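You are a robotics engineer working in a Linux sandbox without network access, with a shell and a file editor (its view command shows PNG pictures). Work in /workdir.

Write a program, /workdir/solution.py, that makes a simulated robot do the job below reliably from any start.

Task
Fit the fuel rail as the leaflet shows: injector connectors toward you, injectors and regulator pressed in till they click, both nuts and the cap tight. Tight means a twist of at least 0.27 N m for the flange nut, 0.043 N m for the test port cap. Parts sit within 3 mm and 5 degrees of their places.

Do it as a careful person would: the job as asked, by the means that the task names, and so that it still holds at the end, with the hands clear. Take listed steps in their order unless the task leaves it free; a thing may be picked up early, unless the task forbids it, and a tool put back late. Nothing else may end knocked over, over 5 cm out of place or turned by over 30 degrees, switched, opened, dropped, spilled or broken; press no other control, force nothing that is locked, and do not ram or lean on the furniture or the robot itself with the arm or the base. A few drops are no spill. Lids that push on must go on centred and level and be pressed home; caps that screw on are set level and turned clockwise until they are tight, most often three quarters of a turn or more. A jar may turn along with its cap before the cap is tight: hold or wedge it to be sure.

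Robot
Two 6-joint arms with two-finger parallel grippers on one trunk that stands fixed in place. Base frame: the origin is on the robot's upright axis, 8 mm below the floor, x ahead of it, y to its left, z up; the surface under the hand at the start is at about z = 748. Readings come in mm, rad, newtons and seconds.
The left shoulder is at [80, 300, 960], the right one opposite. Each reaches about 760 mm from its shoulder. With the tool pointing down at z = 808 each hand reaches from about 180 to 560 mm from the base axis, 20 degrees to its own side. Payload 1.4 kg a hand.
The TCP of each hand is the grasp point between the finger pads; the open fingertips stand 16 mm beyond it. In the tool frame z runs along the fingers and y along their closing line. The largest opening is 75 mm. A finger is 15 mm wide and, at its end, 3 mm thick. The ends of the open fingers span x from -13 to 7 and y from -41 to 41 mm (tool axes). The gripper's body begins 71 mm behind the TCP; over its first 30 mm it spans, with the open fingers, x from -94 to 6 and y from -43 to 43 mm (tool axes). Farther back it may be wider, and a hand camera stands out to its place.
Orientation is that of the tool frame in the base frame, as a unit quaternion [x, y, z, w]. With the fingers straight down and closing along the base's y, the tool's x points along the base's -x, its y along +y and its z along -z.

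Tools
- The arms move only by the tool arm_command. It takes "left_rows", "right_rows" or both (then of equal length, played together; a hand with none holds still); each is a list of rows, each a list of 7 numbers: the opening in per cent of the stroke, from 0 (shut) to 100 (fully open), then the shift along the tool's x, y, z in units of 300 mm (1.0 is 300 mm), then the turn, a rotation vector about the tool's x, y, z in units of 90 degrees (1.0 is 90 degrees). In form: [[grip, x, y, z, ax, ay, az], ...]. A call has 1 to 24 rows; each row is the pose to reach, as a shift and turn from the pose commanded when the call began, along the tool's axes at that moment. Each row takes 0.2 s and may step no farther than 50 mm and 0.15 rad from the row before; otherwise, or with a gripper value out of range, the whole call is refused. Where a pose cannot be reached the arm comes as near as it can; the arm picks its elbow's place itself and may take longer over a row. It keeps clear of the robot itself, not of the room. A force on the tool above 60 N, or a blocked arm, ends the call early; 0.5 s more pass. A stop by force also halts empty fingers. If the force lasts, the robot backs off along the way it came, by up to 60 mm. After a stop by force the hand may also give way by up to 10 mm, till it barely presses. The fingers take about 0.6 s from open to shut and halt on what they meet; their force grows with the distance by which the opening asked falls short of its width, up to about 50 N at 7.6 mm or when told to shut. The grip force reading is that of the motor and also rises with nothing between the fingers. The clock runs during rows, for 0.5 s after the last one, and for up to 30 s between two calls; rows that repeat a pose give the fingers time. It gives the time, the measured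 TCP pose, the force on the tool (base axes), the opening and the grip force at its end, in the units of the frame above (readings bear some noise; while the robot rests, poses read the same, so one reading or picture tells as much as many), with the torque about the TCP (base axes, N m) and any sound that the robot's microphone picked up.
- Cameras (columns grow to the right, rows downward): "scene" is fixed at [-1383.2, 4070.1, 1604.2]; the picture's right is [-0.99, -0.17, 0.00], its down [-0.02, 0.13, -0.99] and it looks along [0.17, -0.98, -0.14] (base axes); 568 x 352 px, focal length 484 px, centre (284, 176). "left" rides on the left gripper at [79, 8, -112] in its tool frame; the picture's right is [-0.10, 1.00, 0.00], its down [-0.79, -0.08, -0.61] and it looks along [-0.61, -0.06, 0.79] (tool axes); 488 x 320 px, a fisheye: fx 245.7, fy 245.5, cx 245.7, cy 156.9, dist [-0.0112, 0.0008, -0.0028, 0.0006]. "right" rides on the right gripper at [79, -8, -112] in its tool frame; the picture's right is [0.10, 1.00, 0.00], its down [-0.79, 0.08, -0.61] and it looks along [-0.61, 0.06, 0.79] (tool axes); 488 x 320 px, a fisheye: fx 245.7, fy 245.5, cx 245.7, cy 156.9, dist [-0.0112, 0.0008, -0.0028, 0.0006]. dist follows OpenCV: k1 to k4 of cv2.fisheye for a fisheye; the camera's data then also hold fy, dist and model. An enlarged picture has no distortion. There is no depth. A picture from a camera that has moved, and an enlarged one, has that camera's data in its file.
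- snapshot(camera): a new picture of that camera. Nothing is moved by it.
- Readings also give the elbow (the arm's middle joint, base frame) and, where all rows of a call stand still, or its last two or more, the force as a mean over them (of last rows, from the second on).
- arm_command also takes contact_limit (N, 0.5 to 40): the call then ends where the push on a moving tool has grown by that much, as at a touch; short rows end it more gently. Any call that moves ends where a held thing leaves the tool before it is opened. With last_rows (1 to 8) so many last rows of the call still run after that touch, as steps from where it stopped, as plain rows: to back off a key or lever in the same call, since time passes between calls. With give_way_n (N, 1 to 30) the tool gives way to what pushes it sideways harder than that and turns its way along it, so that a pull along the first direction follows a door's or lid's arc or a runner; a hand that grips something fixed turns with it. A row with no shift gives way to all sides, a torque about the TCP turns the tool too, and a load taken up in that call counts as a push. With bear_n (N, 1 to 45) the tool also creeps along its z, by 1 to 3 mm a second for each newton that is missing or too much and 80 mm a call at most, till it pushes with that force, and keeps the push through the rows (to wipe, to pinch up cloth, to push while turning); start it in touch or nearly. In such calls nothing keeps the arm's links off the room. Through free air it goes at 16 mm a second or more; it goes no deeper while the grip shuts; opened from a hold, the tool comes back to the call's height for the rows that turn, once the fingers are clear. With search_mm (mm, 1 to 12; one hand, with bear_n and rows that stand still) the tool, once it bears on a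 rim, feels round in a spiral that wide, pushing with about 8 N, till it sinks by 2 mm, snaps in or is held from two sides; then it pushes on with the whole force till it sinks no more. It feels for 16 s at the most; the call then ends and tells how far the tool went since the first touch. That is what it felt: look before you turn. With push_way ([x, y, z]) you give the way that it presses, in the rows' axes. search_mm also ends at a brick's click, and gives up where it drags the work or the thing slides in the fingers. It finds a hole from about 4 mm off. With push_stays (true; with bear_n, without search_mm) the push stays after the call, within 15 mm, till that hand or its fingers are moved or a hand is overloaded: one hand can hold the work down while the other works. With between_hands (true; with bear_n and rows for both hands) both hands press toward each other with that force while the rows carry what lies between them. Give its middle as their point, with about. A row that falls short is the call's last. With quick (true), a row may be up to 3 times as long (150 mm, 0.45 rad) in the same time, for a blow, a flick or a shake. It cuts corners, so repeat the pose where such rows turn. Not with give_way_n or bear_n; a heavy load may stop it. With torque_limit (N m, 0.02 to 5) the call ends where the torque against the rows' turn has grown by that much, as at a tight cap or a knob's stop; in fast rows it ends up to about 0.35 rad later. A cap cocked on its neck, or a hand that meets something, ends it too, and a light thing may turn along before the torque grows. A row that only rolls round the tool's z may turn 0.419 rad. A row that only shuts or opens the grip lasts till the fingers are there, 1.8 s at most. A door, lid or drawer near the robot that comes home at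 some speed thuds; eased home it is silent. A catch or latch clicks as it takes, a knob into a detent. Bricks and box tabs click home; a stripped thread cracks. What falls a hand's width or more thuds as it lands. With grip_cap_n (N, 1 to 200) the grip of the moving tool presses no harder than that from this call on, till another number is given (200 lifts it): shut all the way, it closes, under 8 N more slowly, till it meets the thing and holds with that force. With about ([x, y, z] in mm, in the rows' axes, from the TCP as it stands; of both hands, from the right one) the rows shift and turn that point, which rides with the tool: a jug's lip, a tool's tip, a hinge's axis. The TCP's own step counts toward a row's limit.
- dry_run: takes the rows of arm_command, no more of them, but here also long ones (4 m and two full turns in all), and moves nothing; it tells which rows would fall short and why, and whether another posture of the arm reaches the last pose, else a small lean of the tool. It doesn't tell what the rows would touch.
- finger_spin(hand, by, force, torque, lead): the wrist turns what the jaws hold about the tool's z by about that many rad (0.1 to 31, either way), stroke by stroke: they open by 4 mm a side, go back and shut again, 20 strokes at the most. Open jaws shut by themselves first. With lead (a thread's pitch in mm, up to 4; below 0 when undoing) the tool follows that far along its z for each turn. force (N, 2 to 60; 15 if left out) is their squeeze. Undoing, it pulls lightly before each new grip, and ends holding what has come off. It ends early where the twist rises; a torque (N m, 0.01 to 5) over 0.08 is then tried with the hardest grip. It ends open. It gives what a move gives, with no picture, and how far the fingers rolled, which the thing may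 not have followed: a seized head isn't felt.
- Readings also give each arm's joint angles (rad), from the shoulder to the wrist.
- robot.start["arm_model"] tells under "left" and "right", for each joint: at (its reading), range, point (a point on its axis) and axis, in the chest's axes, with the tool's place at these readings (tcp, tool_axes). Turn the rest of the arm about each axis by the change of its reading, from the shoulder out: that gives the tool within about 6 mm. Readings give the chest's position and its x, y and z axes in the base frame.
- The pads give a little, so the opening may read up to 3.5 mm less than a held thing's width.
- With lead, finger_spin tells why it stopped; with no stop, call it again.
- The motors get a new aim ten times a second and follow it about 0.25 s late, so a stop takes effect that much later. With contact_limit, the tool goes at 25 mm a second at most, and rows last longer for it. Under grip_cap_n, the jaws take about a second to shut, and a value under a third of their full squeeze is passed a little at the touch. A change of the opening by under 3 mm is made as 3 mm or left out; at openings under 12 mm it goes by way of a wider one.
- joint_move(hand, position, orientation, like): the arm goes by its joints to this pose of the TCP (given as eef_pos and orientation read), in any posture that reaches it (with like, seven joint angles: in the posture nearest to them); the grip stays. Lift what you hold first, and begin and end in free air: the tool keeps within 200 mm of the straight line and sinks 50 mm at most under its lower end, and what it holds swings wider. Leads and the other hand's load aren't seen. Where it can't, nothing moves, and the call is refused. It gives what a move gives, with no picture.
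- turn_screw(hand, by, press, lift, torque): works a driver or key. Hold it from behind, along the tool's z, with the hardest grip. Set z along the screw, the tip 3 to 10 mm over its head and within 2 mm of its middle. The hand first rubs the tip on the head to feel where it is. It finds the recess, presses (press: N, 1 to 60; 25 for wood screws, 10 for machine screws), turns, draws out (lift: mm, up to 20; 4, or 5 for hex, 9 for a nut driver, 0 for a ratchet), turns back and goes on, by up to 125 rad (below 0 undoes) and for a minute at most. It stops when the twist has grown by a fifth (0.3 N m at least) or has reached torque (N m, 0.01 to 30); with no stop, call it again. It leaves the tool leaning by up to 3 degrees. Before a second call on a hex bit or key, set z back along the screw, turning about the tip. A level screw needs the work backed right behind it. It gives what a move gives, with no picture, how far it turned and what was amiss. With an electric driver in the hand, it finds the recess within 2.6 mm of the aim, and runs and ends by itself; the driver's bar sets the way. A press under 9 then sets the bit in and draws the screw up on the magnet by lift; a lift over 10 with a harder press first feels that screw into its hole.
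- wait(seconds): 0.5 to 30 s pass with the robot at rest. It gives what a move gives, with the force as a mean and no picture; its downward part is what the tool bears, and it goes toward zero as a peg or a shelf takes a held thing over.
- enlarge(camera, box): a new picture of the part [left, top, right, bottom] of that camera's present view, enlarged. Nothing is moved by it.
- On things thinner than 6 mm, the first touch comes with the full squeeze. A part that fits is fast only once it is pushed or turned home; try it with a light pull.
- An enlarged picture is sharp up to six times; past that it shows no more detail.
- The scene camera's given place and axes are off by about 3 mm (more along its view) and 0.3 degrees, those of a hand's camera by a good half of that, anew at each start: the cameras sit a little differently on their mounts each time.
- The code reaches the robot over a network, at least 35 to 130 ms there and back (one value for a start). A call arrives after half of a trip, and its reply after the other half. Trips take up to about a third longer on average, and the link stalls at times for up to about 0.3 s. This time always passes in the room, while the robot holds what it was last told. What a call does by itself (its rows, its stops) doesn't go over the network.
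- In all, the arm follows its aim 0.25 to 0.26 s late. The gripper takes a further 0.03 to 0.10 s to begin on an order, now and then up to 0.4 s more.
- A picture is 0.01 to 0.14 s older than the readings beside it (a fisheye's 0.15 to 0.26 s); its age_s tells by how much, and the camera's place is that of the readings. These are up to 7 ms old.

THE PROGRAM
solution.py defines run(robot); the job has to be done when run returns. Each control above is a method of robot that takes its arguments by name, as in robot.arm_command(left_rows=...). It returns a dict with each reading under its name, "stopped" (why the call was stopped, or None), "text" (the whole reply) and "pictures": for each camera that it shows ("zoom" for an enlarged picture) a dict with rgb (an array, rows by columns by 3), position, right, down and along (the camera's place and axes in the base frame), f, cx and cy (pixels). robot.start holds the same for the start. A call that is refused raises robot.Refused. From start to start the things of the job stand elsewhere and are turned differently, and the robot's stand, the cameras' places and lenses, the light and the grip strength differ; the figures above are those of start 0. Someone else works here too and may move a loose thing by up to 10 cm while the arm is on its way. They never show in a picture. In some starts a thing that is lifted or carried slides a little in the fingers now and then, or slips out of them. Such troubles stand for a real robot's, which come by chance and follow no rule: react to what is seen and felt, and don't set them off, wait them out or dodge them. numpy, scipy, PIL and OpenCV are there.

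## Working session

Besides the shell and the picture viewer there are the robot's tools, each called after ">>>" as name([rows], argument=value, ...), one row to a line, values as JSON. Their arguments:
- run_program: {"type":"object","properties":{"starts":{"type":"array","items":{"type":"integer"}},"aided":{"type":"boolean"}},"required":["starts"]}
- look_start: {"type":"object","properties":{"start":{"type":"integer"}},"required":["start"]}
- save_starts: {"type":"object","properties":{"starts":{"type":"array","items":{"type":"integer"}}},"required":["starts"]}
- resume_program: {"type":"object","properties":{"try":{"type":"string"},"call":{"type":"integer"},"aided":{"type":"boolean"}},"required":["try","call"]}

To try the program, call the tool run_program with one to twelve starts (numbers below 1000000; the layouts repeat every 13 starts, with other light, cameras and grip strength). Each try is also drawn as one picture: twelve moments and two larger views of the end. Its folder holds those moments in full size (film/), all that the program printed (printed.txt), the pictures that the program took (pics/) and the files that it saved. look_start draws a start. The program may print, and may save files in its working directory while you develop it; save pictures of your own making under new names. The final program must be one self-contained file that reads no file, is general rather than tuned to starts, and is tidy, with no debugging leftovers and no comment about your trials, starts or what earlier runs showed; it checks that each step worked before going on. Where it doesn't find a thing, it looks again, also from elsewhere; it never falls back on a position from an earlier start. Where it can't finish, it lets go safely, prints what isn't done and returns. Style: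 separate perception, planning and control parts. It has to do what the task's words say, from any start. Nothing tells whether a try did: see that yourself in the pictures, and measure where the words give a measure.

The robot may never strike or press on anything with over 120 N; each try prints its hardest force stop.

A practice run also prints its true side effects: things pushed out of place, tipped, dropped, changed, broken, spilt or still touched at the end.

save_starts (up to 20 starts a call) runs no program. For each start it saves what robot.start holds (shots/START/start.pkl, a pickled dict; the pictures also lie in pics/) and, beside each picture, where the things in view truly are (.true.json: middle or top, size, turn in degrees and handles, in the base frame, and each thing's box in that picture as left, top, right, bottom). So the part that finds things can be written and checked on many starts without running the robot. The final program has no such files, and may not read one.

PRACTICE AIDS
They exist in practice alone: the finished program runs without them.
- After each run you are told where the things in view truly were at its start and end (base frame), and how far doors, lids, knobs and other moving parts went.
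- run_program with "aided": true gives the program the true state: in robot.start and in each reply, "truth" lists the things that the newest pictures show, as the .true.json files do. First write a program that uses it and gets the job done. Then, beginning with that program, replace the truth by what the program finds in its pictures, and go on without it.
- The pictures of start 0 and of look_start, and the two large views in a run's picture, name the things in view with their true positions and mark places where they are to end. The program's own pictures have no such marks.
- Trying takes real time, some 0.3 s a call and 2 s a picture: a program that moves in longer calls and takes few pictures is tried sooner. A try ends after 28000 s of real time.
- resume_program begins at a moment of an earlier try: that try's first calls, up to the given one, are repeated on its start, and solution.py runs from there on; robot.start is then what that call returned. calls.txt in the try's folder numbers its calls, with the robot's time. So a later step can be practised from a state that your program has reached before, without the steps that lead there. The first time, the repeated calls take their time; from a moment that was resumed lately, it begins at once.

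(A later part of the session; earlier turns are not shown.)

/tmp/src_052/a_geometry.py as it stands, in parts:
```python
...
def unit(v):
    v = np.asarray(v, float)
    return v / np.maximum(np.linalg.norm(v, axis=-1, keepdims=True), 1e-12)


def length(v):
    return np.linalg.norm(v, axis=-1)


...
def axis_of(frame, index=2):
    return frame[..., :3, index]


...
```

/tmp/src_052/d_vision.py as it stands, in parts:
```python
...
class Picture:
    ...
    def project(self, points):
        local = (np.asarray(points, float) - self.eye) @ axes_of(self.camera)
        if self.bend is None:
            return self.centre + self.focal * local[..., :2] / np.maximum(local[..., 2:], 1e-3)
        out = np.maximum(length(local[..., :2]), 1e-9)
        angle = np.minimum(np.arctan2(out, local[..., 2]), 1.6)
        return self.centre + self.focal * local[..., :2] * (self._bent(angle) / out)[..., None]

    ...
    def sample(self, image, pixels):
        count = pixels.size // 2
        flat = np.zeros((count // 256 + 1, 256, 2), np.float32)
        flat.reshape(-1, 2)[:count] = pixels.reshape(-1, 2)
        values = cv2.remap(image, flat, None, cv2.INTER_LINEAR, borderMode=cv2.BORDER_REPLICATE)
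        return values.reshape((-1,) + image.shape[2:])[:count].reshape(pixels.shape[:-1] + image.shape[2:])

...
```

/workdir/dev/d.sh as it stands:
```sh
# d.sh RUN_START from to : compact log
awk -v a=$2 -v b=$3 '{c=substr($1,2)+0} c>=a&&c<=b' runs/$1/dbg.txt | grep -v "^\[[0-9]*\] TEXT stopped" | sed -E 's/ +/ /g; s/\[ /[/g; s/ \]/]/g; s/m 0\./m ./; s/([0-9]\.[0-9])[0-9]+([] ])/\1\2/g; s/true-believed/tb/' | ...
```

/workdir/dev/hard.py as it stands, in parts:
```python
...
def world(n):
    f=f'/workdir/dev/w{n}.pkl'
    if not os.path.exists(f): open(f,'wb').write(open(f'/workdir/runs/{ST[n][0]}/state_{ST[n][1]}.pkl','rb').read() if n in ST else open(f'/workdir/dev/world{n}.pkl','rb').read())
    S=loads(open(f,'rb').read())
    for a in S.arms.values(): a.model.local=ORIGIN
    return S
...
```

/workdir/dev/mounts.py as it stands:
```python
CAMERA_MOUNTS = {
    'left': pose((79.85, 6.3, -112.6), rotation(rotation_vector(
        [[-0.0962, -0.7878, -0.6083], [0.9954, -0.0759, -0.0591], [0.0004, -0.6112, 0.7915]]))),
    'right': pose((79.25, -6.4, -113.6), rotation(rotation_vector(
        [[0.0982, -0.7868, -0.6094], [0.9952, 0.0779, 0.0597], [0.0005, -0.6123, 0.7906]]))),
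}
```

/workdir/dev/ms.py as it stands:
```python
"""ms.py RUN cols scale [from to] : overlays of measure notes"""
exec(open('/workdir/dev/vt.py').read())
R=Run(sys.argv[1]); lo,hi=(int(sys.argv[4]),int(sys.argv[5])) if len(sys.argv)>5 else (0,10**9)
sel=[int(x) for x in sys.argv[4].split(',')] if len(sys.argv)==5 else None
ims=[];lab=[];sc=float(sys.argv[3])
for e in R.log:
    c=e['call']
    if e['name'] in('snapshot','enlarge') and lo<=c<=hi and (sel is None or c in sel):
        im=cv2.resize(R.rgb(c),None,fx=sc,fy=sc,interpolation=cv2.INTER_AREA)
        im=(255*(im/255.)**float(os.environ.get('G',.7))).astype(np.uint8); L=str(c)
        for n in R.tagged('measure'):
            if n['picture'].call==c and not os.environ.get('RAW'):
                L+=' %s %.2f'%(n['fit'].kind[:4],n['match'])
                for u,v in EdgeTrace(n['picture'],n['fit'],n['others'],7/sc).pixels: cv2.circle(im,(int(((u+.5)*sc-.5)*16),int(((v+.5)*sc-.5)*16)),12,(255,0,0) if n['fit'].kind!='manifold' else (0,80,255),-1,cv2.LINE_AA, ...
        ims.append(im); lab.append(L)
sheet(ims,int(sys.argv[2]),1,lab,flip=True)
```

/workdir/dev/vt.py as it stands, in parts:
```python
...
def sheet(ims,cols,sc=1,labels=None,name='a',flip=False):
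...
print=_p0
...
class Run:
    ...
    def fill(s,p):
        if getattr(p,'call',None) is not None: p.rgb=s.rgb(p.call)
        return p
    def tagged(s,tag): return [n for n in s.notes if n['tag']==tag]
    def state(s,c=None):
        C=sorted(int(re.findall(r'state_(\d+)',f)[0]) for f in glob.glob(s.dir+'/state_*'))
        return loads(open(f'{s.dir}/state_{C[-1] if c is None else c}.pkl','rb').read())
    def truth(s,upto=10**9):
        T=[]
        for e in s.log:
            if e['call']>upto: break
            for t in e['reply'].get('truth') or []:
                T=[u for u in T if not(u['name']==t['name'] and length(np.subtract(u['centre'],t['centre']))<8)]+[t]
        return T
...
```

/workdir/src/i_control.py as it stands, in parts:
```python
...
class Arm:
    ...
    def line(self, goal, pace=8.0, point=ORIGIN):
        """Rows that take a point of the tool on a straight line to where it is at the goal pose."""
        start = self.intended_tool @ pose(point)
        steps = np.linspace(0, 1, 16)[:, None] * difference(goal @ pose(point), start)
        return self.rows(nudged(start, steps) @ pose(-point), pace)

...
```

```bash
cd /workdir && bash dev/d.sh 054_start57 408 473
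```

```text
[409] see injector m .76 n 373 [0.6 -1.5 -2.1] [0.6 0.3 -0.1]
[410] see manifold m .78 n 124 [0.6 -0.4 0.6] [0.0 -0.0 0.0]
[410] plan driver 1.0 R(19/1>23/0)
[413] see stand m .69 n 294 [0.9 1.1 -4.3] [-0.1 -0.1 0.0]
[416] wider 0.5 0.64
[416] see stand m .54 n 361 [2.8 -1.2 0.8] [-0.2 0.1 0.1]
[417] at 6 [1.4 -0.1 5.6] [0.0 -0.2 0.1] [-2.9 1.4 0.4]
[418] see stand m .68 n 314 [0.2 -0.5 -0.3] [-0.1 -0.0 0.0]
[419] wider 0.6 0.70
[419] see stand m .62 n 298 [-0.0 0.1 -0.4] [-0.1 0.1 0.0]
[419] wider 0.5 0.60
[419] see held driver m .56 n 534 [-0.3 -0.2 -1.7] [1.1 -2.2 -0.5]
[419] sight [4.9 2.2 4.4] driver tb [0.9 -0.9 -3.9] yaw -80 tilt 4
[420] at 4 [-0.1 0.5 4.2] [0.1 -0.2 -0.0] [-7.6 4.3 -2.4]
[421] at -3.5 [-0.8 0.4 1.5] [0.1 -0.1 -0.0] [3. -2.7 12.6]
[423] see stand m .68 n 313 [0.4 0.0 0.0] [-0.0 -0.0 0.0]
[424] wider 0.6 0.68
[424] see stand m .60 n 299 [0.1 -0.0 -0.0] [-0.1 0.1 0.0]
[424] wider 0.5 0.54
[424] see held driver m .54 n 541 [0.1 -0.0 -0.2] [0.3 0.1 -0.2]
[424] sight [0.0 0.8 9.5] driver tb [0.4 -1.3 -4.0] yaw -80 tilt 2
[425] at -3.5 [-1.3 0.5 1.2] [0.0 -0.1 -0.2] [4.1 -1.5 11.9]
[427] wider 0.6 0.74
[427] see stand m .66 n 310 [-0. -0.0 0.] [-0.1 -0.0 0.0]
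[428] wider 0.5 0.68
[428] see stand m .59 n 296 [0.0 0.0 -0.1] [-0.1 0.1 0.0]
[428] wider 0.5 0.59
[428] see held driver m .55 n 558 [0.2 0.0 -0.2] [0.3 0.2 -0.1]
[428] sight [-2.0 1.4 7.0] driver tb [1.1 -1.0 -4.5] yaw -80 tilt 1
[429] at 4 [0.4 -0.4 3.5] [-0.2 -0.1 -0.1] [-0.7 0.5 0.5]
[430] at -3.5 [1.0 1.4 0.7] [0.1 -0.3 0.1] [-4. 2. 8.6]
[432] wider 0.5 0.74
[432] see stand m .74 n 320 [0.7 1.8 0.2] [-0.3 -0.6 0.2]
[433] wider 0.6 0.68
[433] see stand m .60 n 301 [0.0 -0.1 0.0] [-0.1 0.1 0.0]
[433] wider 0.5 0.56
[433] see held driver m .51 n 548 [0.6 0.3 0.1] [-0.7 -0.1 -0.2]
[433] SETBACK the driver is not in the hand as it was taken
[434] plan driver 1.0 R(16/1>20/0)
[438] see stand m .68 n 305 [1.3 0.3 -4.4] [-0.1 -0.1 0.0]
[441] wider 0.6 0.67
[441] see stand m .61 n 366 [2.1 -3.4 0.7] [0.0 0.1 -0.0]
[442] at 6 [0.8 -0.2 5.2] [0.0 -0.2 -0.0] [-0.5 -1.2 1.5]
[443] wider 0.6 0.72
[443] see stand m .65 n 312 [0.1 -0.1 -0.1] [-0.1 -0.1 0.0]
[444] wider 0.6 0.72
[444] see stand m .72 n 322 [-0. 0.6 -0.4] [-0.6 0.4 -0.1]
[444] wider 0.5 0.53
[444] see held driver m .52 n 560 [-0.2 -0.2 0.4] [-0.3 -0.2 0.8]
[444] sight [0.8 -1.0 5.8] driver tb [0.9 -1.3 -4.4] yaw -80 tilt 1
[445] at -3.5 [0.3 0.1 1.1] [-0. -0.2 -0.2] [-2.8 -0.1 9.]
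[447] see stand m .68 n 311 [0.2 0.4 0.4] [0.1 -0.0 0.0]
[448] wider 0.6 0.71
[448] see stand m .64 n 319 [-0.0 0.1 -0.0] [-0.1 0.0 -0.0]
[448] wider 0.5 0.53
[448] see held driver m .50 n 539 [0.5 0.8 0.4] [-0.6 0.4 0.4]
[448] SETBACK the driver is not in the hand as it was taken
[449] plan driver 1.0 R(16/1>20/0)
[453] see stand m .71 n 308 [1.6 -0.7 -2.6] [0.1 -0.0 0.1]
[456] see stand m .68 n 363 [3.3 -2.3 1.2] [-0.2 0.1 0.2]
[457] at 6 [-0.4 0.9 5.3] [0.0 -0.0 0.0] [-3.2 1.2 0.3]
[458] wider 0.6 0.72
[458] see stand m .72 n 311 [-0.1 1.2 -1.2] [0.5 -0.0 0.3]
[459] see stand m .68 n 289 [-0.6 0.7 -1.2] [-0.0 0.0 0.0]
[459] wider 0.6 0.62
[459] see held driver m .60 n 525 [-0.6 -0.1 0.4] [0.9 0.3 -0.7]
[459] sight [-1.5 1.2 7.0] driver tb [1.4 -2.2 -4.6] yaw -80 tilt 1
[460] at 4 [-0.1 -0.3 4.4] [0.1 0.0 0.0] [7.9 -3.6 0.2]
[461] at -3.5 [-0.4 0.2 1.9] [0.2 0.0 -0.2] [5.4 -3.6 8.1]
[463] see stand m .66 n 313 [0.0 0.0 -0.0] [-0.0 -0.1 0.0]
[464] see stand m .70 n 288 [0.0 -0.0 -0.1] [-0.1 0.0 0.0]
[464] wider 0.5 0.59
[464] see held driver m .56 n 512 [0.7 0.1 -0.7] [0.1 0.0 -0.0]
[464] sight [0.7 0.2 8.8] driver tb [1.5 -1.9 -4.4] yaw -80 tilt 1
[465] at -3.5 [0.3 -0.4 -3.1] [-0.1 -0.1 0.0] [6.5 -2.8 0.4]
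[466] at -7.0 [0.0 -0.1 -8.2] [-0.0 -0.0 -0.0] [-6.7 3. -1.5]
[467] lowered [-0.2 0.0 1.2] [2.7 -2.1 7.4]
[472] see stand m .67 n 419 [1.0 0.3 0.4] [-0.2 -0.1 0.1]
[472] wider 0.6 0.66
[472] see driver m .65 n 220 [0.0 -0.1 4.5] [0.3 0.3 -0.1]
[473] CHECKPOINT 473 laid cpu 309
```

```bash
cd /workdir && sed -n 200,217p src/c_things.py; grep -n "def block_shape" -A14 src/c_things.py; RAW=1 python3 dev/ms.py 054_start57 3 1 423,424,472 && cp pics/a.png pics/b.png && python3 dev/ms.py 054_start57 3 1 423,424,472 && python3 -c "
import cv2,numpy as np
cv2.imwrite('pics/a.png',np.vstack([cv2.imread('pics/b.png'),cv2.imread('pics/a.png')]))"
```

```text
        shape.circle(np.array(hole), Z, bore)
    return shape


def driver_shape():
    """The nut driver; the flats of its handle face as those of a nut."""
    shape = Shape()
    shape.lathe(ORIGIN, Z, [(0, 0, ''), (DRIVER_NOSE, 0, 'o|'), (DRIVER_NOSE, 20, 'o'), (4, 24, '|'), (4, 63.3, ''),
                            (11, 63.3, '|'), (13.4, 68.3, ''), (13.4, 134.3, '|'), (11, 139.2, 'o'), (0, 139.2, '')])
    corners = ring_points(15.5, [0], 6)
    shape.hull(np.vstack([corners + 70 * Z, corners + 133 * Z]))
    for corner in corners:
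        shape.line(corner + 70 * Z, corner + 133 * Z)
    for radius, low, high in ((DRIVER_NOSE, 0, 24), (4, 24, 63.3), (13.5, 63.3, 139.2)):
        shape.rod(ORIGIN, Z, radius, low, high)
    return shape


191:def block_shape(half, top, holes, bore=6.7):
192-    shape = Shape()
193-    low, high = (-half[0], -half[1], 0), (*half, top)
194-    shape.block(low, high)
195-    for z in (0, top):
196-        shape.loop(rectangle(low, high, z))
197-    for corner in rectangle(low, high, 0):
198-        shape.line(corner, corner + top * Z)
199-    for hole in holes:
200-        shape.circle(np.array(hole), Z, bore)
201-    return shape
202-
203-
204-def driver_shape():
205-    """The nut driver; the flats of its handle face as those of a nut."""
```

View /workdir/pics/a.png

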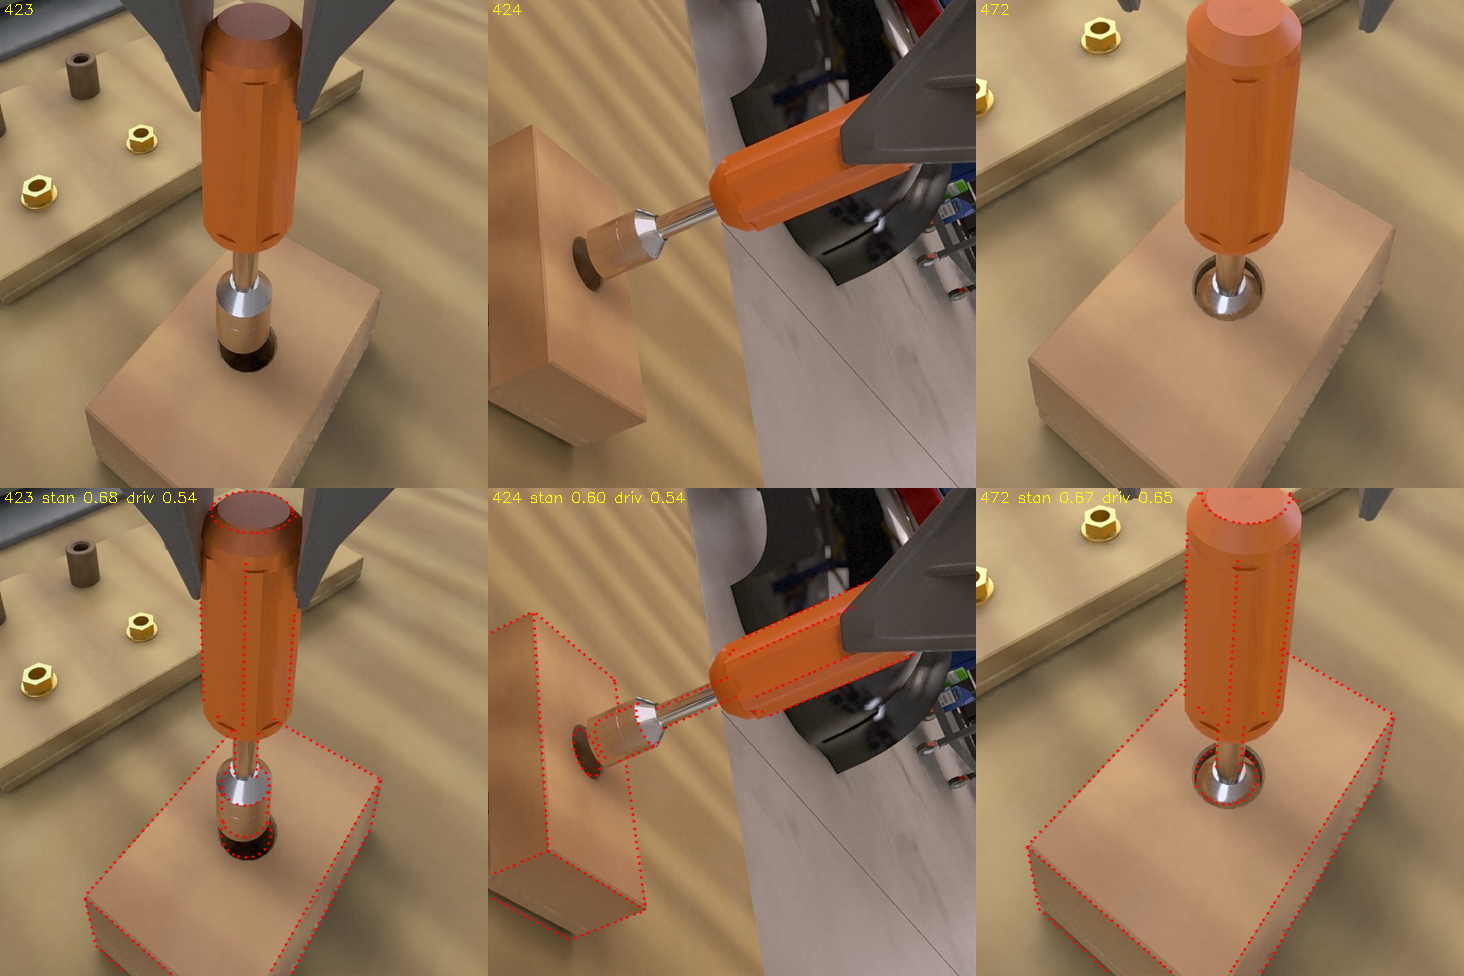

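```bash
cd /workdir && cat src/d_vision.py
```

```text
# =============================================================================
# Perception
# =============================================================================

def edge_directions(image):
    """The sharp edges of an image, as the first two harmonics of their direction."""
    dx, dy = (cv2.Sobel(image, cv2.CV_32F, *order) / 8 for order in ((1, 0), (0, 1)))
    tensor = dot(dx, dx) - dot(dy, dy) + 2j * dot(dx, dy)
    slope = np.sqrt(np.abs(tensor)).astype(np.float32)
    crest = np.maximum(slope - cv2.GaussianBlur(slope, (0, 0), 2), 0)
    strength = crest ** 2 / (crest ** 2 + 0.012 ** 2)
    phase = tensor / (np.abs(tensor) + 1e-12)
    return np.dstack([part(phase ** k) * strength for k in (1, 2) for part in (np.real, np.imag)]).astype(np.float32)


def spread_edges(field, blur):
    field = cv2.GaussianBlur(field, (0, 0), blur) * (0.5 + blur)
    return field / np.maximum(1, length(field) / 1.4)[..., None]


def edge_pattern(run):
    """Weights for edge_directions that pick out edges which run this way."""
    phase = -np.exp(2j * heading(run))
    return np.stack([0.6 * phase.real, 0.6 * phase.imag, 0.4 * (phase ** 2).real, 0.4 * (phase ** 2).imag], axis=-1)


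class Picture:
    """One picture with its lens, and the pose at which its camera is believed to be."""

    def __init__(self, data, camera, hand):
        self.rgb = data['rgb']
        self.focal = np.array([data['f'], data.get('fy', data['f'])])
        self.centre = np.array([data['cx'], data['cy']]) - 0.5
        self.bend = np.array(data['dist']) if 'dist' in data else None
        self.size = np.array(self.rgb.shape[1::-1])
        self.camera = camera
        self.hand = hand
        self._smooth, self._fields = {}, {}

    @property
    def eye(self):
        return place_of(self.camera)

    def repose(self, camera):
        """Moves the picture, and the hand in it, to a better known pose."""
        if self.hand:
            self.hand = self.hand.at(camera @ inverse(self.camera) @ self.hand.frame)
        self.camera = camera

    def _bent(self, angle):
        return angle * np.polyval([*self.bend[::-1], 1], angle ** 2)

    def project(self, points):
        local = (np.asarray(points, float) - self.eye) @ axes_of(self.camera)
        if self.bend is None:
            return self.centre + self.focal * local[..., :2] / np.maximum(local[..., 2:], 1e-3)
        out = np.maximum(length(local[..., :2]), 1e-9)
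        angle = np.minimum(np.arctan2(out, local[..., 2]), 1.6)
        return self.centre + self.focal * local[..., :2] * (self._bent(angle) / out)[..., None]

    def rays(self, pixels):
        flat = (np.asarray(pixels, float) - self.centre) / self.focal
        if self.bend is not None:
            bent = np.maximum(length(flat), 1e-9)
            angle = bent
            for _ in range(3):
                angle = angle + bent - self._bent(angle)
            flat = flat * (np.tan(np.minimum(angle, 1.5)) / bent)[..., None]
        local = np.concatenate([flat, np.ones(flat.shape[:-1] + (1,))], axis=-1)
        return unit(local) @ axes_of(self.camera).T

    def inside(self, pixels, border=2):
        within = np.all((pixels >= border) & (pixels <= self.size - 1 - border), axis=-1)
        if self.bend is not None:
            within &= length((pixels - self.centre) / self.focal) < 1.02
        return within

    def smooth(self, blur):
        """The picture blurred, on a scale on which steps count alike in light and shade."""
        if blur not in self._smooth:
            self._smooth[blur] = np.log(cv2.GaussianBlur(self.rgb.astype(np.float32), (0, 0), blur) + 25)
        return self._smooth[blur]

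    def edge_field(self, blur):
        if blur not in self._fields:
            self._fields[blur] = spread_edges(edge_directions(self.smooth(0.7)) * self.unhidden[..., None], blur)
        return self._fields[blur]

    def tint(self, colour):
        """From 0 to 1, how clearly each pixel has the colour."""
        if colour not in self._fields:
            r, g, b = np.moveaxis(cv2.GaussianBlur(self.rgb.astype(np.float32), (0, 0), 0.7), -1, 0)
            excess = {'green': (g - np.maximum(r, 0.9 * b)) / (g + 15) - 0.14,
                      'red': (r - 1.5 * np.maximum(g, b)) / (r + 15) - 0.15,
                      'dark': 0.3 * (0.8 - np.maximum(r, g) / np.percentile(r, 70)),
                      'brass': (np.minimum(r, 1.25 * g) - 1.3 * b) / (r + 15),
                      'orange': (r - g - b) / (r + 15) - 0.06,
                      'blue': (b - np.maximum(g, 1.4 * r)) / (b + 15) - 0.14}[colour]
            self._fields[colour] = np.clip(excess / 0.14, 0, 1)
        return self._fields[colour]

    def depth(self, others=()):
        """How far the hand or the nearest of the others is, at every fourth pixel; 0 at the rim of the lens."""
        pixels = np.stack(np.meshgrid(*[np.arange(1.5, size, 4) for size in self.size]), axis=-1)
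        rays = self.rays(pixels.reshape(-1, 2))
        depth = np.min([thing.first_hit(self.eye, rays) for thing in (self.hand, *others)], axis=0)
        return (np.minimum(depth, 5000).reshape(pixels.shape[:2]) * self.inside(pixels, 0)).astype(np.float32)

    @cached_property
    def unhidden(self):
        """1 for pixels that show neither the hand nor the rim of the lens, else 0."""
        free = cv2.erode((self.depth() > 1000).astype(np.uint8), np.ones((2, 2)))
        return cv2.resize(free, tuple(self.size), interpolation=cv2.INTER_NEAREST)

    def sample(self, image, pixels):
        count = pixels.size // 2
        flat = np.zeros((count // 256 + 1, 256, 2), np.float32)
        flat.reshape(-1, 2)[:count] = pixels.reshape(-1, 2)
        values = cv2.remap(image, flat, None, cv2.INTER_LINEAR, borderMode=cv2.BORDER_REPLICATE)
        return values.reshape((-1,) + image.shape[2:])[:count].reshape(pixels.shape[:-1] + image.shape[2:])

    def shows(self, pixels):
        return self.inside(pixels) & (self.sample(self.unhidden, pixels) > 0)

    def sees(self, points, others=(), slack=0.8, hand=True):
        """Which points lie in the picture and are hidden neither by the hand nor by others."""
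        seen = self.inside(self.project(points))
        for thing in filter(None, (hand and self.hand, *others)):
            rows = np.flatnonzero(seen)
            offset = points[rows] - self.eye
            seen[rows] = thing.first_hit(self.eye, unit(offset)) > length(offset) - slack
        return seen


class EdgeTrace:
    """The visible edge samples of a thing in one picture, and the picture's edges across them."""

    CONTRAST = 0.035

    def __init__(self, picture, thing, others, pitch):
        """pitch: the wanted distance between samples, in pixels."""
        points, tangents, probes, valid = thing.shape.edge_points(thing.local(picture.eye))
        points, tangents = thing.point(points), tangents @ axes_of(thing.frame).T
        pixels = picture.project(points)
        along = (picture.project(points + 0.01 * tangents) - pixels) * 100
        run = np.cumsum(np.minimum(length(along) * thing.shape.edges[:, 9] * thing.scale / pitch, 1))
        rows = np.flatnonzero(valid & (np.diff(np.floor(run), prepend=0) > 0) & picture.inside(pixels))
        rows = rows[picture.sees(thing.point(probes[rows]), (thing, *others))]
        self.picture, self.rows = picture, rows
        self.points, self.pixels, self.along = points[rows], pixels[rows], unit(along[rows])
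        self.normals = self.along[:, ::-1] * [1, -1]
        pull = np.stack([dot(picture.project(self.points + 0.01 * axis) - self.pixels, self.normals)
                         for axis in (X, Y, Z)], axis=-1) * 100
        self.jacobian = np.hstack([pull, np.cross(self.points - thing.place, pull)])

    def strengths(self, reach, stride=1):
        """Edge strength from 0 to 1 at offsets -reach to reach (in strides) across each sample."""
        if not len(self.rows):
            return np.zeros((0, 2 * reach + 1))
        across = np.arange(-reach - 1, reach + 2)[:, None, None] * self.normals[:, None, None]
        aside = np.array([-1.5, 0, 1.5])[:, None] * self.along[:, None, None]
        grid = self.pixels[:, None, None] + stride * (across + aside)
        colours = self.picture.sample(self.picture.smooth(0.7 * stride), grid)
        middle = colours.mean(axis=2)
        slope = length(middle[:, 2:] - middle[:, :-2]) / 2
        skew = length(colours[:, 1:-1, 2] - colours[:, 1:-1, 0]) / 3
        slope = slope * slope ** 2 / (slope ** 2 + 2 * skew ** 2 + 1e-9)
        return slope / (slope + self.CONTRAST) * self.picture.inside(grid[:, 1:-1, 1])

    def shift_scores(self, shifts, stride):
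        """The summed edge strength under the samples for each of some small shifts of the thing."""
        index = np.rint(shifts @ self.jacobian[:, :3].T / stride).astype(int)
        reach = np.abs(index).max(initial=0)
        return self.strengths(reach, stride)[np.arange(len(self.rows)), index + reach].sum(axis=1)

    def peaks(self, reach, stride=1, keep=4):
        """Offsets in pixels and strengths of the strongest edges across each sample."""
        strength = self.strengths(reach + 1, stride)
        before, middle, after = strength[:, :-2], strength[:, 1:-1], strength[:, 2:]
        top = np.where((middle >= before) & (middle > after), middle, 0)
        fraction = 0.5 * (after - before) / np.maximum(2 * middle - before - after, 1e-9)
        best = np.argsort(-top, axis=1)[:, :keep]
        offsets = best - reach + np.clip(np.take_along_axis(fraction, best, 1), -0.5, 0.5)
        return offsets * stride, np.take_along_axis(top, best, 1)


class Fit:
    """The outcome of matching a thing's edges to pictures."""

    def __init__(self, thing, information, match, count):
        self.thing, self.information, self.match, self.count = thing, information, match, count


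def fit_edges(thing, pictures, doubt, others=(), blurs=(4, 2, 1, 1), expected=None, slack=0.001):
    """Moves a thing until its edges lie on those of the pictures.

    doubt is the covariance of its pose about expected (by default where it starts);
    blurs are the match tolerances in pixels, from coarse to fine;
    slack is by how much each picture's own place may be off.
    """
    expected = thing.frame if expected is None else expected
    stiffness = block_diag(np.linalg.inv(doubt), np.diag(np.repeat(np.broadcast_to(slack, len(pictures)), 3) ** -2.0))
    shifts = np.zeros((len(pictures), 3))
    for blur in blurs:
        stride = max(1, int(round(blur / 2.5)))
        traces = [EdgeTrace(picture, thing.at(shifted(thing.frame, shift)), others, 3 + blur / 2)
                  for picture, shift in zip(pictures, shifts)]
        jacobian = np.vstack([np.hstack([trace.jacobian, np.kron(slot, trace.jacobian[:, :3])])
                              for trace, slot in zip(traces, np.eye(len(traces)))])
        if len(jacobian) < 8:
            return Fit(thing, np.zeros((6, 6)), 0.0, 0)
        found = [trace.peaks(int(np.ceil(3 * blur / stride)), stride) for trace in traces]
        offsets, strengths = (np.vstack(part) for part in zip(*found))
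        strayed, step = np.r_[difference(thing.frame, expected), shifts.ravel()], np.zeros(len(stiffness))
        for sigma in blur * np.array([1.2, 1, 1, 0.8, 0.8, 0.7]):
            misses = offsets - (jacobian @ step)[:, None]
            votes = strengths ** 2 * np.exp(-0.5 * (misses / sigma) ** 2)
            votes /= votes.sum(axis=1, keepdims=True) + 0.08
            weight = votes.sum(axis=1) / (2 * sigma) ** 2
            pull = (votes * offsets).sum(axis=1) / (2 * sigma) ** 2
            information = jacobian.T @ (jacobian * weight[:, None])
            step = np.linalg.solve(information + stiffness, jacobian.T @ pull - stiffness @ strayed)
        thing, shifts = thing.at(nudged(thing.frame, step[:6])), shifts + step[6:].reshape(-1, 3)
    return Fit(thing, information[:6, :6], float(votes.sum(axis=1).mean()), len(jacobian))


def slide_onto_edges(thing, picture, span, others=(), keep=1):
    """The thing shifted square to the line of sight, by up to span, to where its edges match best."""
    sight = unit(thing.place - picture.eye)
    plane = np.stack([square_to(sight), np.cross(sight, square_to(sight))])
    per_mm = picture.focal[0] / length(thing.place - picture.eye)
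    stride = max(1, int(np.ceil(span * per_mm / 24)))
    trace = EdgeTrace(picture, thing, others, 3 + 2 * stride)
    if len(trace.rows) < 8:
        return [thing]
    steps = int(np.ceil(span * per_mm / stride))
    grid = np.stack(np.meshgrid(*[np.arange(-steps, steps + 1)] * 2), axis=-1) * stride / per_mm @ plane
    score = trace.shift_scores(grid.reshape(-1, 3), stride).reshape(grid.shape[:2]).astype(np.float32)
    tops = np.argwhere(score >= cv2.dilate(score, np.ones((3, 3))))
    tops = tops[np.argsort(-score[tuple(tops.T)])[:keep]]
    return [thing.at(shifted(thing.frame, grid[row, column])) for row, column in tops]


def sweep(thing, pictures, places, blur, tile=110.0, samples=60):
    """How well the thing's edges match the pictures when it is shifted to each of many places.

    blur is the match tolerance in mm.  The score is near 0 for a chance match and at most 1.
    """
    total, weight = np.zeros(len(places)), np.zeros(len(places))
    cells, members = np.unique(np.floor(places[:, :2] / tile), axis=0, return_inverse=True)
    for cell in range(len(cells)):
        rows = np.flatnonzero(members.ravel() == cell)
        sample = thing.at(pose(places[rows].mean(axis=0), axes_of(thing.frame)))
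        for picture in pictures:
            if not picture.inside(picture.project(sample.middle), -0.3 * picture.size.min()):
                continue
            points, tangents, probes, valid = thing.shape.edge_points(sample.local(picture.eye))
            chosen = np.flatnonzero(valid)[::max(1, len(points) // (3 * samples))]
            sight = sample.point(probes[chosen]) - picture.eye
            chosen = chosen[sample.first_hit(picture.eye, unit(sight)) > length(sight) - 0.8]
            points, tangents = sample.point(points[chosen]), tangents[chosen] @ axes_of(sample.frame).T
            run = picture.project(points + 0.1 * tangents) - picture.project(points)
            shares = length(run) / length(run).sum()
            pattern = edge_pattern(run) * shares[:, None]
            per_mm = picture.focal[0] / length(sample.middle - picture.eye)
            field = picture.edge_field(float(np.clip(np.round(blur * per_mm), 1, 12)))
            pixels = picture.project(points + (places[rows] - sample.place)[:, None])
            shown = picture.shows(pixels)
            total[rows] += np.einsum('npk,pk,np->n', picture.sample(field, pixels), pattern, shown)
            weight[rows] += shown @ shares
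    return total / (weight + 0.3)


def summits(places, scores, apart, count):
    """Indices of the best places that lie some way apart."""
    chosen, scores = [], scores.copy()
    while len(chosen) < count and scores.max(initial=0) > 0:
        chosen.append(int(scores.argmax()))
        scores[length(places - places[chosen[-1]]) < apart] = 0
    return chosen


def level_grid(low, high, step, z):
    x, y = np.meshgrid(*[np.arange(a, b + 1e-6, step) for a, b in zip(low, high)])
    return np.column_stack([x.ravel(), y.ravel(), np.full(x.size, float(z))])
```

```bash
cd /workdir && grep -n "    def \|^def \|^class " src/b_shape.py; grep -n "def lathe" -A26 src/b_shape.py; cat dev/fitq.py | cut -c1-250; python3 - <<'E'
exec(open('/workdir/dev/vt.py').read())
for s in (52,57,60):
    R=Run(f'054_start{s}'); S=R.state(); print(S.world.scale, S.world.table)
    for t in R.truth(130):
        if 'driver' in t['name']: print({k:t[k] for k in t if k not in('box',)})
E
```

```text
7:class Shape:
10:    def __init__(self):
19:    def _stations(span):
23:    def _mark(self, points, directions, span, radius=0.0, slope=0.0, side=0.0):
30:    def line(self, a, b):
35:    def loop(self, corners):
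39:    def circle(self, centre, axis, radius):
46:    def lathe(self, origin, axis, profile):
65:    def hull(self, corners):
68:    def block(self, low, high):
73:    def box(self, low, high, frame=np.eye(4)):
78:    def rod(self, origin, axis, radius, z0, z1):
82:    def edge_points(self, eye):
100:    def first_hit(self, eye, rays):
132:    def bounds(self):
140:    def middle(self):
144:    def size(self):
148:    def balls(self):
158:    def distance(self, points, horizon):
182:class Thing:
185:    def __init__(self, kind, shape, frame, scale=1.0):
188:    def at(self, frame):
192:    def place(self):
196:    def middle(self):
200:    def size(self):
203:    def point(self, local):
206:    def local(self, points):
209:    def first_hit(self, eye, rays):
212:    def balls(self):
216:    def distance(self, points, horizon=60.0):
46:    def lathe(self, origin, axis, profile):
47-        """A turned body.  Profile rows are (radius, height, flags): 'o' shows the circle
48-        there, '|' the outline from there to the next row."""
49-        origin = np.array(origin, float)
50-        for (r0, z0, flags), following in zip(profile, profile[1:] + [None]):
51-            if 'o' in flags:
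52-                self.circle(origin + z0 * axis, axis, r0)
53-            if following is None:
54-                break
55-            r1, z1 = following[:2]
56-            z1 = z1 if abs(z1 - z0) > 1e-3 else z0 + 1e-3
57-            self.cones = np.vstack([self.cones, [*origin, *axis, r0, z0, r1, z1]])
58-            if '|' in flags:
59-                span = np.hypot(r1 - r0, z1 - z0)
60-                part = self._stations(span)
61-                for side in (-1, 1):
62-                    self._mark(origin + (z0 + part[:, None] * (z1 - z0)) * axis, axis, span,
63-                               r0 + part * (r1 - r0), (r1 - r0) / (z1 - z0), side)
64-
65-    def hull(self, corners):
66-        self.hulls.append(np.unique(np.round(ConvexHull(corners).equations, 6), axis=0))
67-
68-    def block(self, low, high):
69-        """A box that hides things and is to be avoided."""
70-        self.hull([(x, y, z) for x in (low[0], high[0]) for y in (low[1], high[1]) for z in (low[2], high[2])])
71-        self.box(low, high)
72-
exec(open('/workdir/dev/fitp.py').read())
for t in [e for e in P if e['name']=='driver'][0]['truth']+[e for e in P if e['name']=='iblock'][0]['truth']:
    if 'seal' not in t['name'] and 'nut'!=t['name'][-3:]: print(t)
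ims=[]
for nm,n,c,yaw,D in(('iblock',4,[482,236,748],2,dict(lx=133.5,ly=69.5,h=29,c=1,hy=-34,hx=-96,hp=64,hr=7,hc=0)),('pblock',1,[511,-332,748],3,dict(lx=133.5,ly=69.5,h=22,c=1,hy=34,hx=32,hp=64,hr=7,hc=0))):
    b=lambda **k: block(n,**k)
    ST=lock([nm],b(**D),lambda e:pose(c,rot(2,yaw*DEG)),spread(1.2,.3),span=0,minm=.3)
    D,st=dimfit(b,D,ST,(5,3,3,2,2,1.5),verbose=False,fixed=('hc',)); print(np.mean([s['thing'].frame for s in ST],0))
    ims+=[overlay(s['pics'][0],[s['thing']],sc=.85,pitch=10) for s in ST[:4]]
ims+=[cv2.resize(e['pic']['rgb'],None,fx=.85,fy=.85) for e in P if e['name']=='driver'][:4]
sheet(ims,4)
0.9987983264324928 752.1917766205951
{'name': 'nut driver', 'centre': [555.0, -497.0, 826.0], 'size': [31.0, 27.0, 139.0], 'yaw': -66.0, 'tilt': 0, 'foot_top_z': [757.0, 896.0]}
{'name': 'nut driver stand', 'centre': [555.0, -497.0, 767.0], 'size': [68.0, 107.0, 36.0], 'yaw': -66.0, 'tilt': 0, 'foot_top_z': [748.0, 785.0]}
0.8744172404710442 734.6697674352328
{'name': 'nut driver stand', 'centre': [513.0, -484.0, 747.0], 'size': [60.0, 93.0, 32.0], 'yaw': -79.0, 'tilt': 0, 'foot_top_z': [732.0, 763.0]}
{'name': 'nut driver', 'centre': [513.0, -484.0, 800.0], 'size': [27.0, 23.0, 121.0], 'yaw': -79.0, 'tilt': 0, 'foot_top_z': [739.0, 860.0]}
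0.8875180299966278 744.5171628395531
{'name': 'nut driver', 'centre': [594.0, -583.0, 810.0], 'size': [28.0, 24.0, 123.0], 'yaw': -79.0, 'tilt': 0, 'foot_top_z': [748.0, 871.0]}
{'name': 'nut driver stand', 'centre': [594.0, -583.0, 757.0], 'size': [61.0, 95.0, 32.0], 'yaw': -79.0, 'tilt': 0, 'foot_top_z': [740.0, 773.0]}
```

```bash
cd /workdir && grep -l "def dimfit" dev/*.py; sed -n '/def dimfit/,/return D/p' $(grep -l "def dimfit" dev/*.py | head -1) | cut -c1-260
```

```text
dev/dimfit.py
def dimfit(build,D,stances,blurs,fixed=(),dsig=1.5,verbose=True):
    """stances: list of dict(pics, thing(frame,scale), doubt, others, expected)"""
    names=[k for k in D if k not in fixed]; n=len(names); D0=dict(D)
    extras={getattr(p,'extra',()) for st in stances for p in st['pics']}
    for blur in blurs:
        _counts.clear(); base={}; var={}
        for ex in extras:
            _mode[:]=['free',0,ex]; base[ex]=build(*ex,**D); var[ex]=[]
            for k in names:
                _mode[:]=['frozen',0,ex]; var[ex].append(build(*ex,**{**D,k:D[k]+.02}))
        _mode[:]=['free',0,None]
        stride=max(1,int(round(blur/2.5))); S=[]
        for st in stances:
            t=st['thing']; J=[];O=[];W=[];G=[];MM=[]
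            st.setdefault('expected',t.frame)
            vp={}
            for p in st['pics']:
                ex=getattr(p,'extra',()); t.shape=base[ex]
                tr=EdgeTrace(p,t,st.get('others',()),3+blur/2)
                if len(tr.rows)<3: continue
                key=(tuple(p.eye),ex)
                if key not in vp: vp[key]=[v.edge_points(t.local(p.eye))[0] for v in var[ex]]
                Jd=np.stack([dot(t.point(v[tr.rows])-tr.points,tr.jacobian[:,:3])/.02 for v in vp[key]],1) if n else np.zeros((len(tr.rows),0))
                o,w=tr.peaks(int(np.ceil(3*blur/stride)),stride); J.append(np.hstack([tr.jacobian,Jd]));O.append(o);W.append(w);G.append(t.shape.edges[tr.rows,10]);MM.append(length(tr.jacobian[:,:3]))
                p._smooth.clear()
            if J: S.append((st,np.vstack(J),np.vstack(O),np.vstack(W),np.concatenate(G),np.concatenate(MM)))
        dd=np.zeros(n); xs=[np.zeros(6) for _ in S]
        for sigma in blur*np.array([1.2,1,1,.8,.8,.7]):
            A=np.eye(n)/dsig**2; b=-np.array([D[k]-D0[k] for k in names])/dsig**2; keep=[]; stats=[]
            for (st,J,O,W,G,MM),x in zip(S,xs):
                mis=O-(J@np.r_[x,dd])[:,None]; v=W**2*np.exp(-.5*(mis/sigma)**2); v/=v.sum(1,keepdims=True)+.08
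                H=J.T@(J*v.sum(1)[:,None])/(2*sigma)**2; g=J.T@(v*O).sum(1)/(2*sigma)**2; K=np.linalg.inv(st['doubt'])
                st['info']=H[:6,:6]; st['match']=v.sum(1).mean(); st['count']=len(J)
                Hi=np.linalg.inv(H[:6,:6]+K); g6=g[:6]-K@difference(st['thing'].frame,st['expected'])
                A+=H[6:,6:]-H[6:,:6]@Hi@H[:6,6:]; b+=g[6:]-H[6:,:6]@Hi@g6; keep.append((Hi,g6,H[:6,6:]))
                stats.append(np.c_[G,v.sum(1),(v*mis).sum(1)/MM,(v*mis**2).sum(1)/MM**2])
            dd=np.linalg.solve(A,b); xs=[Hi@(g6-B@dd) for Hi,g6,B in keep]
        for (st,*_),x in zip(S,xs): st['thing']=st['thing'].at(nudged(st['thing'].frame,x))
        for k,d in zip(names,dd): D[k]+=d
        if verbose: print('blur',blur,'match %.3f'%np.mean([s[0]['match'] for s in S]),'max dd %.2f'%(np.abs(dd).max() if n else 0),end=' | ')
    sd=np.sqrt(np.diag(np.linalg.inv(A)))
    if n: print('\ndict('+','.join(f'{k}={D[k]:.2f}' for k in D)+')'); print('weak:',[(k,round(float(s),2)) for k,s in zip(names,sd) if s>.1])
    for st in stances: st['thing'].shape=build(*getattr(st['pics'][0],'extra',()),**D)
    return D,np.vstack(stats)
```

```bash
cd /workdir && cat > dev/prof.py <<'E'
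exec(open('/workdir/dev/vt.py').read())
ims=[]
for r in ('054_start57','054_start52','054_start60'):
    R=Run(r); N=[n for n in R.tagged('measure') if n['fit'].kind=='driver' and n['held']]
    N=sorted(N,key=lambda n:abs(unit(n['fit'].middle-n['picture'].eye)@axis_of(n['fit'].frame)))[:1]
    for n in N:
        p,t=R.fill(n['picture']),n['fit']; a=axis_of(t.frame); s=unit(np.cross(a,t.middle-p.eye)); print(r,p.call,unit(t.middle-p.eye)@a,length(t.middle-p.eye))
        k=8; z,u=np.meshgrid(np.arange(-15,150,1/k),np.arange(-20,20,1/k))
        im=p.sample(p.rgb,p.project(t.place+t.scale*(z[...,None]*a+u[...,None]*s))).copy()
        for zz in range(-10,150,10): cv2.line(im,((zz+15)*k,0),((zz+15)*k,999),(0,255,0),1); cv2.putText(im,str(zz),((zz+15)*k+2,12),0,.45,(0,0,255))
        for uu in (-15,-10,0,10,15): im[(uu+20)*k,::4]=(0,0,255)
        ims.append(im)
sheet(ims,1)
E
python3 dev/prof.py
```

```text
054_start57 424 -0.2647040979334622 359.4550236584691
054_start52 418 -0.257400551569457 355.2505138744864
054_start60 197 -0.3100933790355465 448.85961758620545
```

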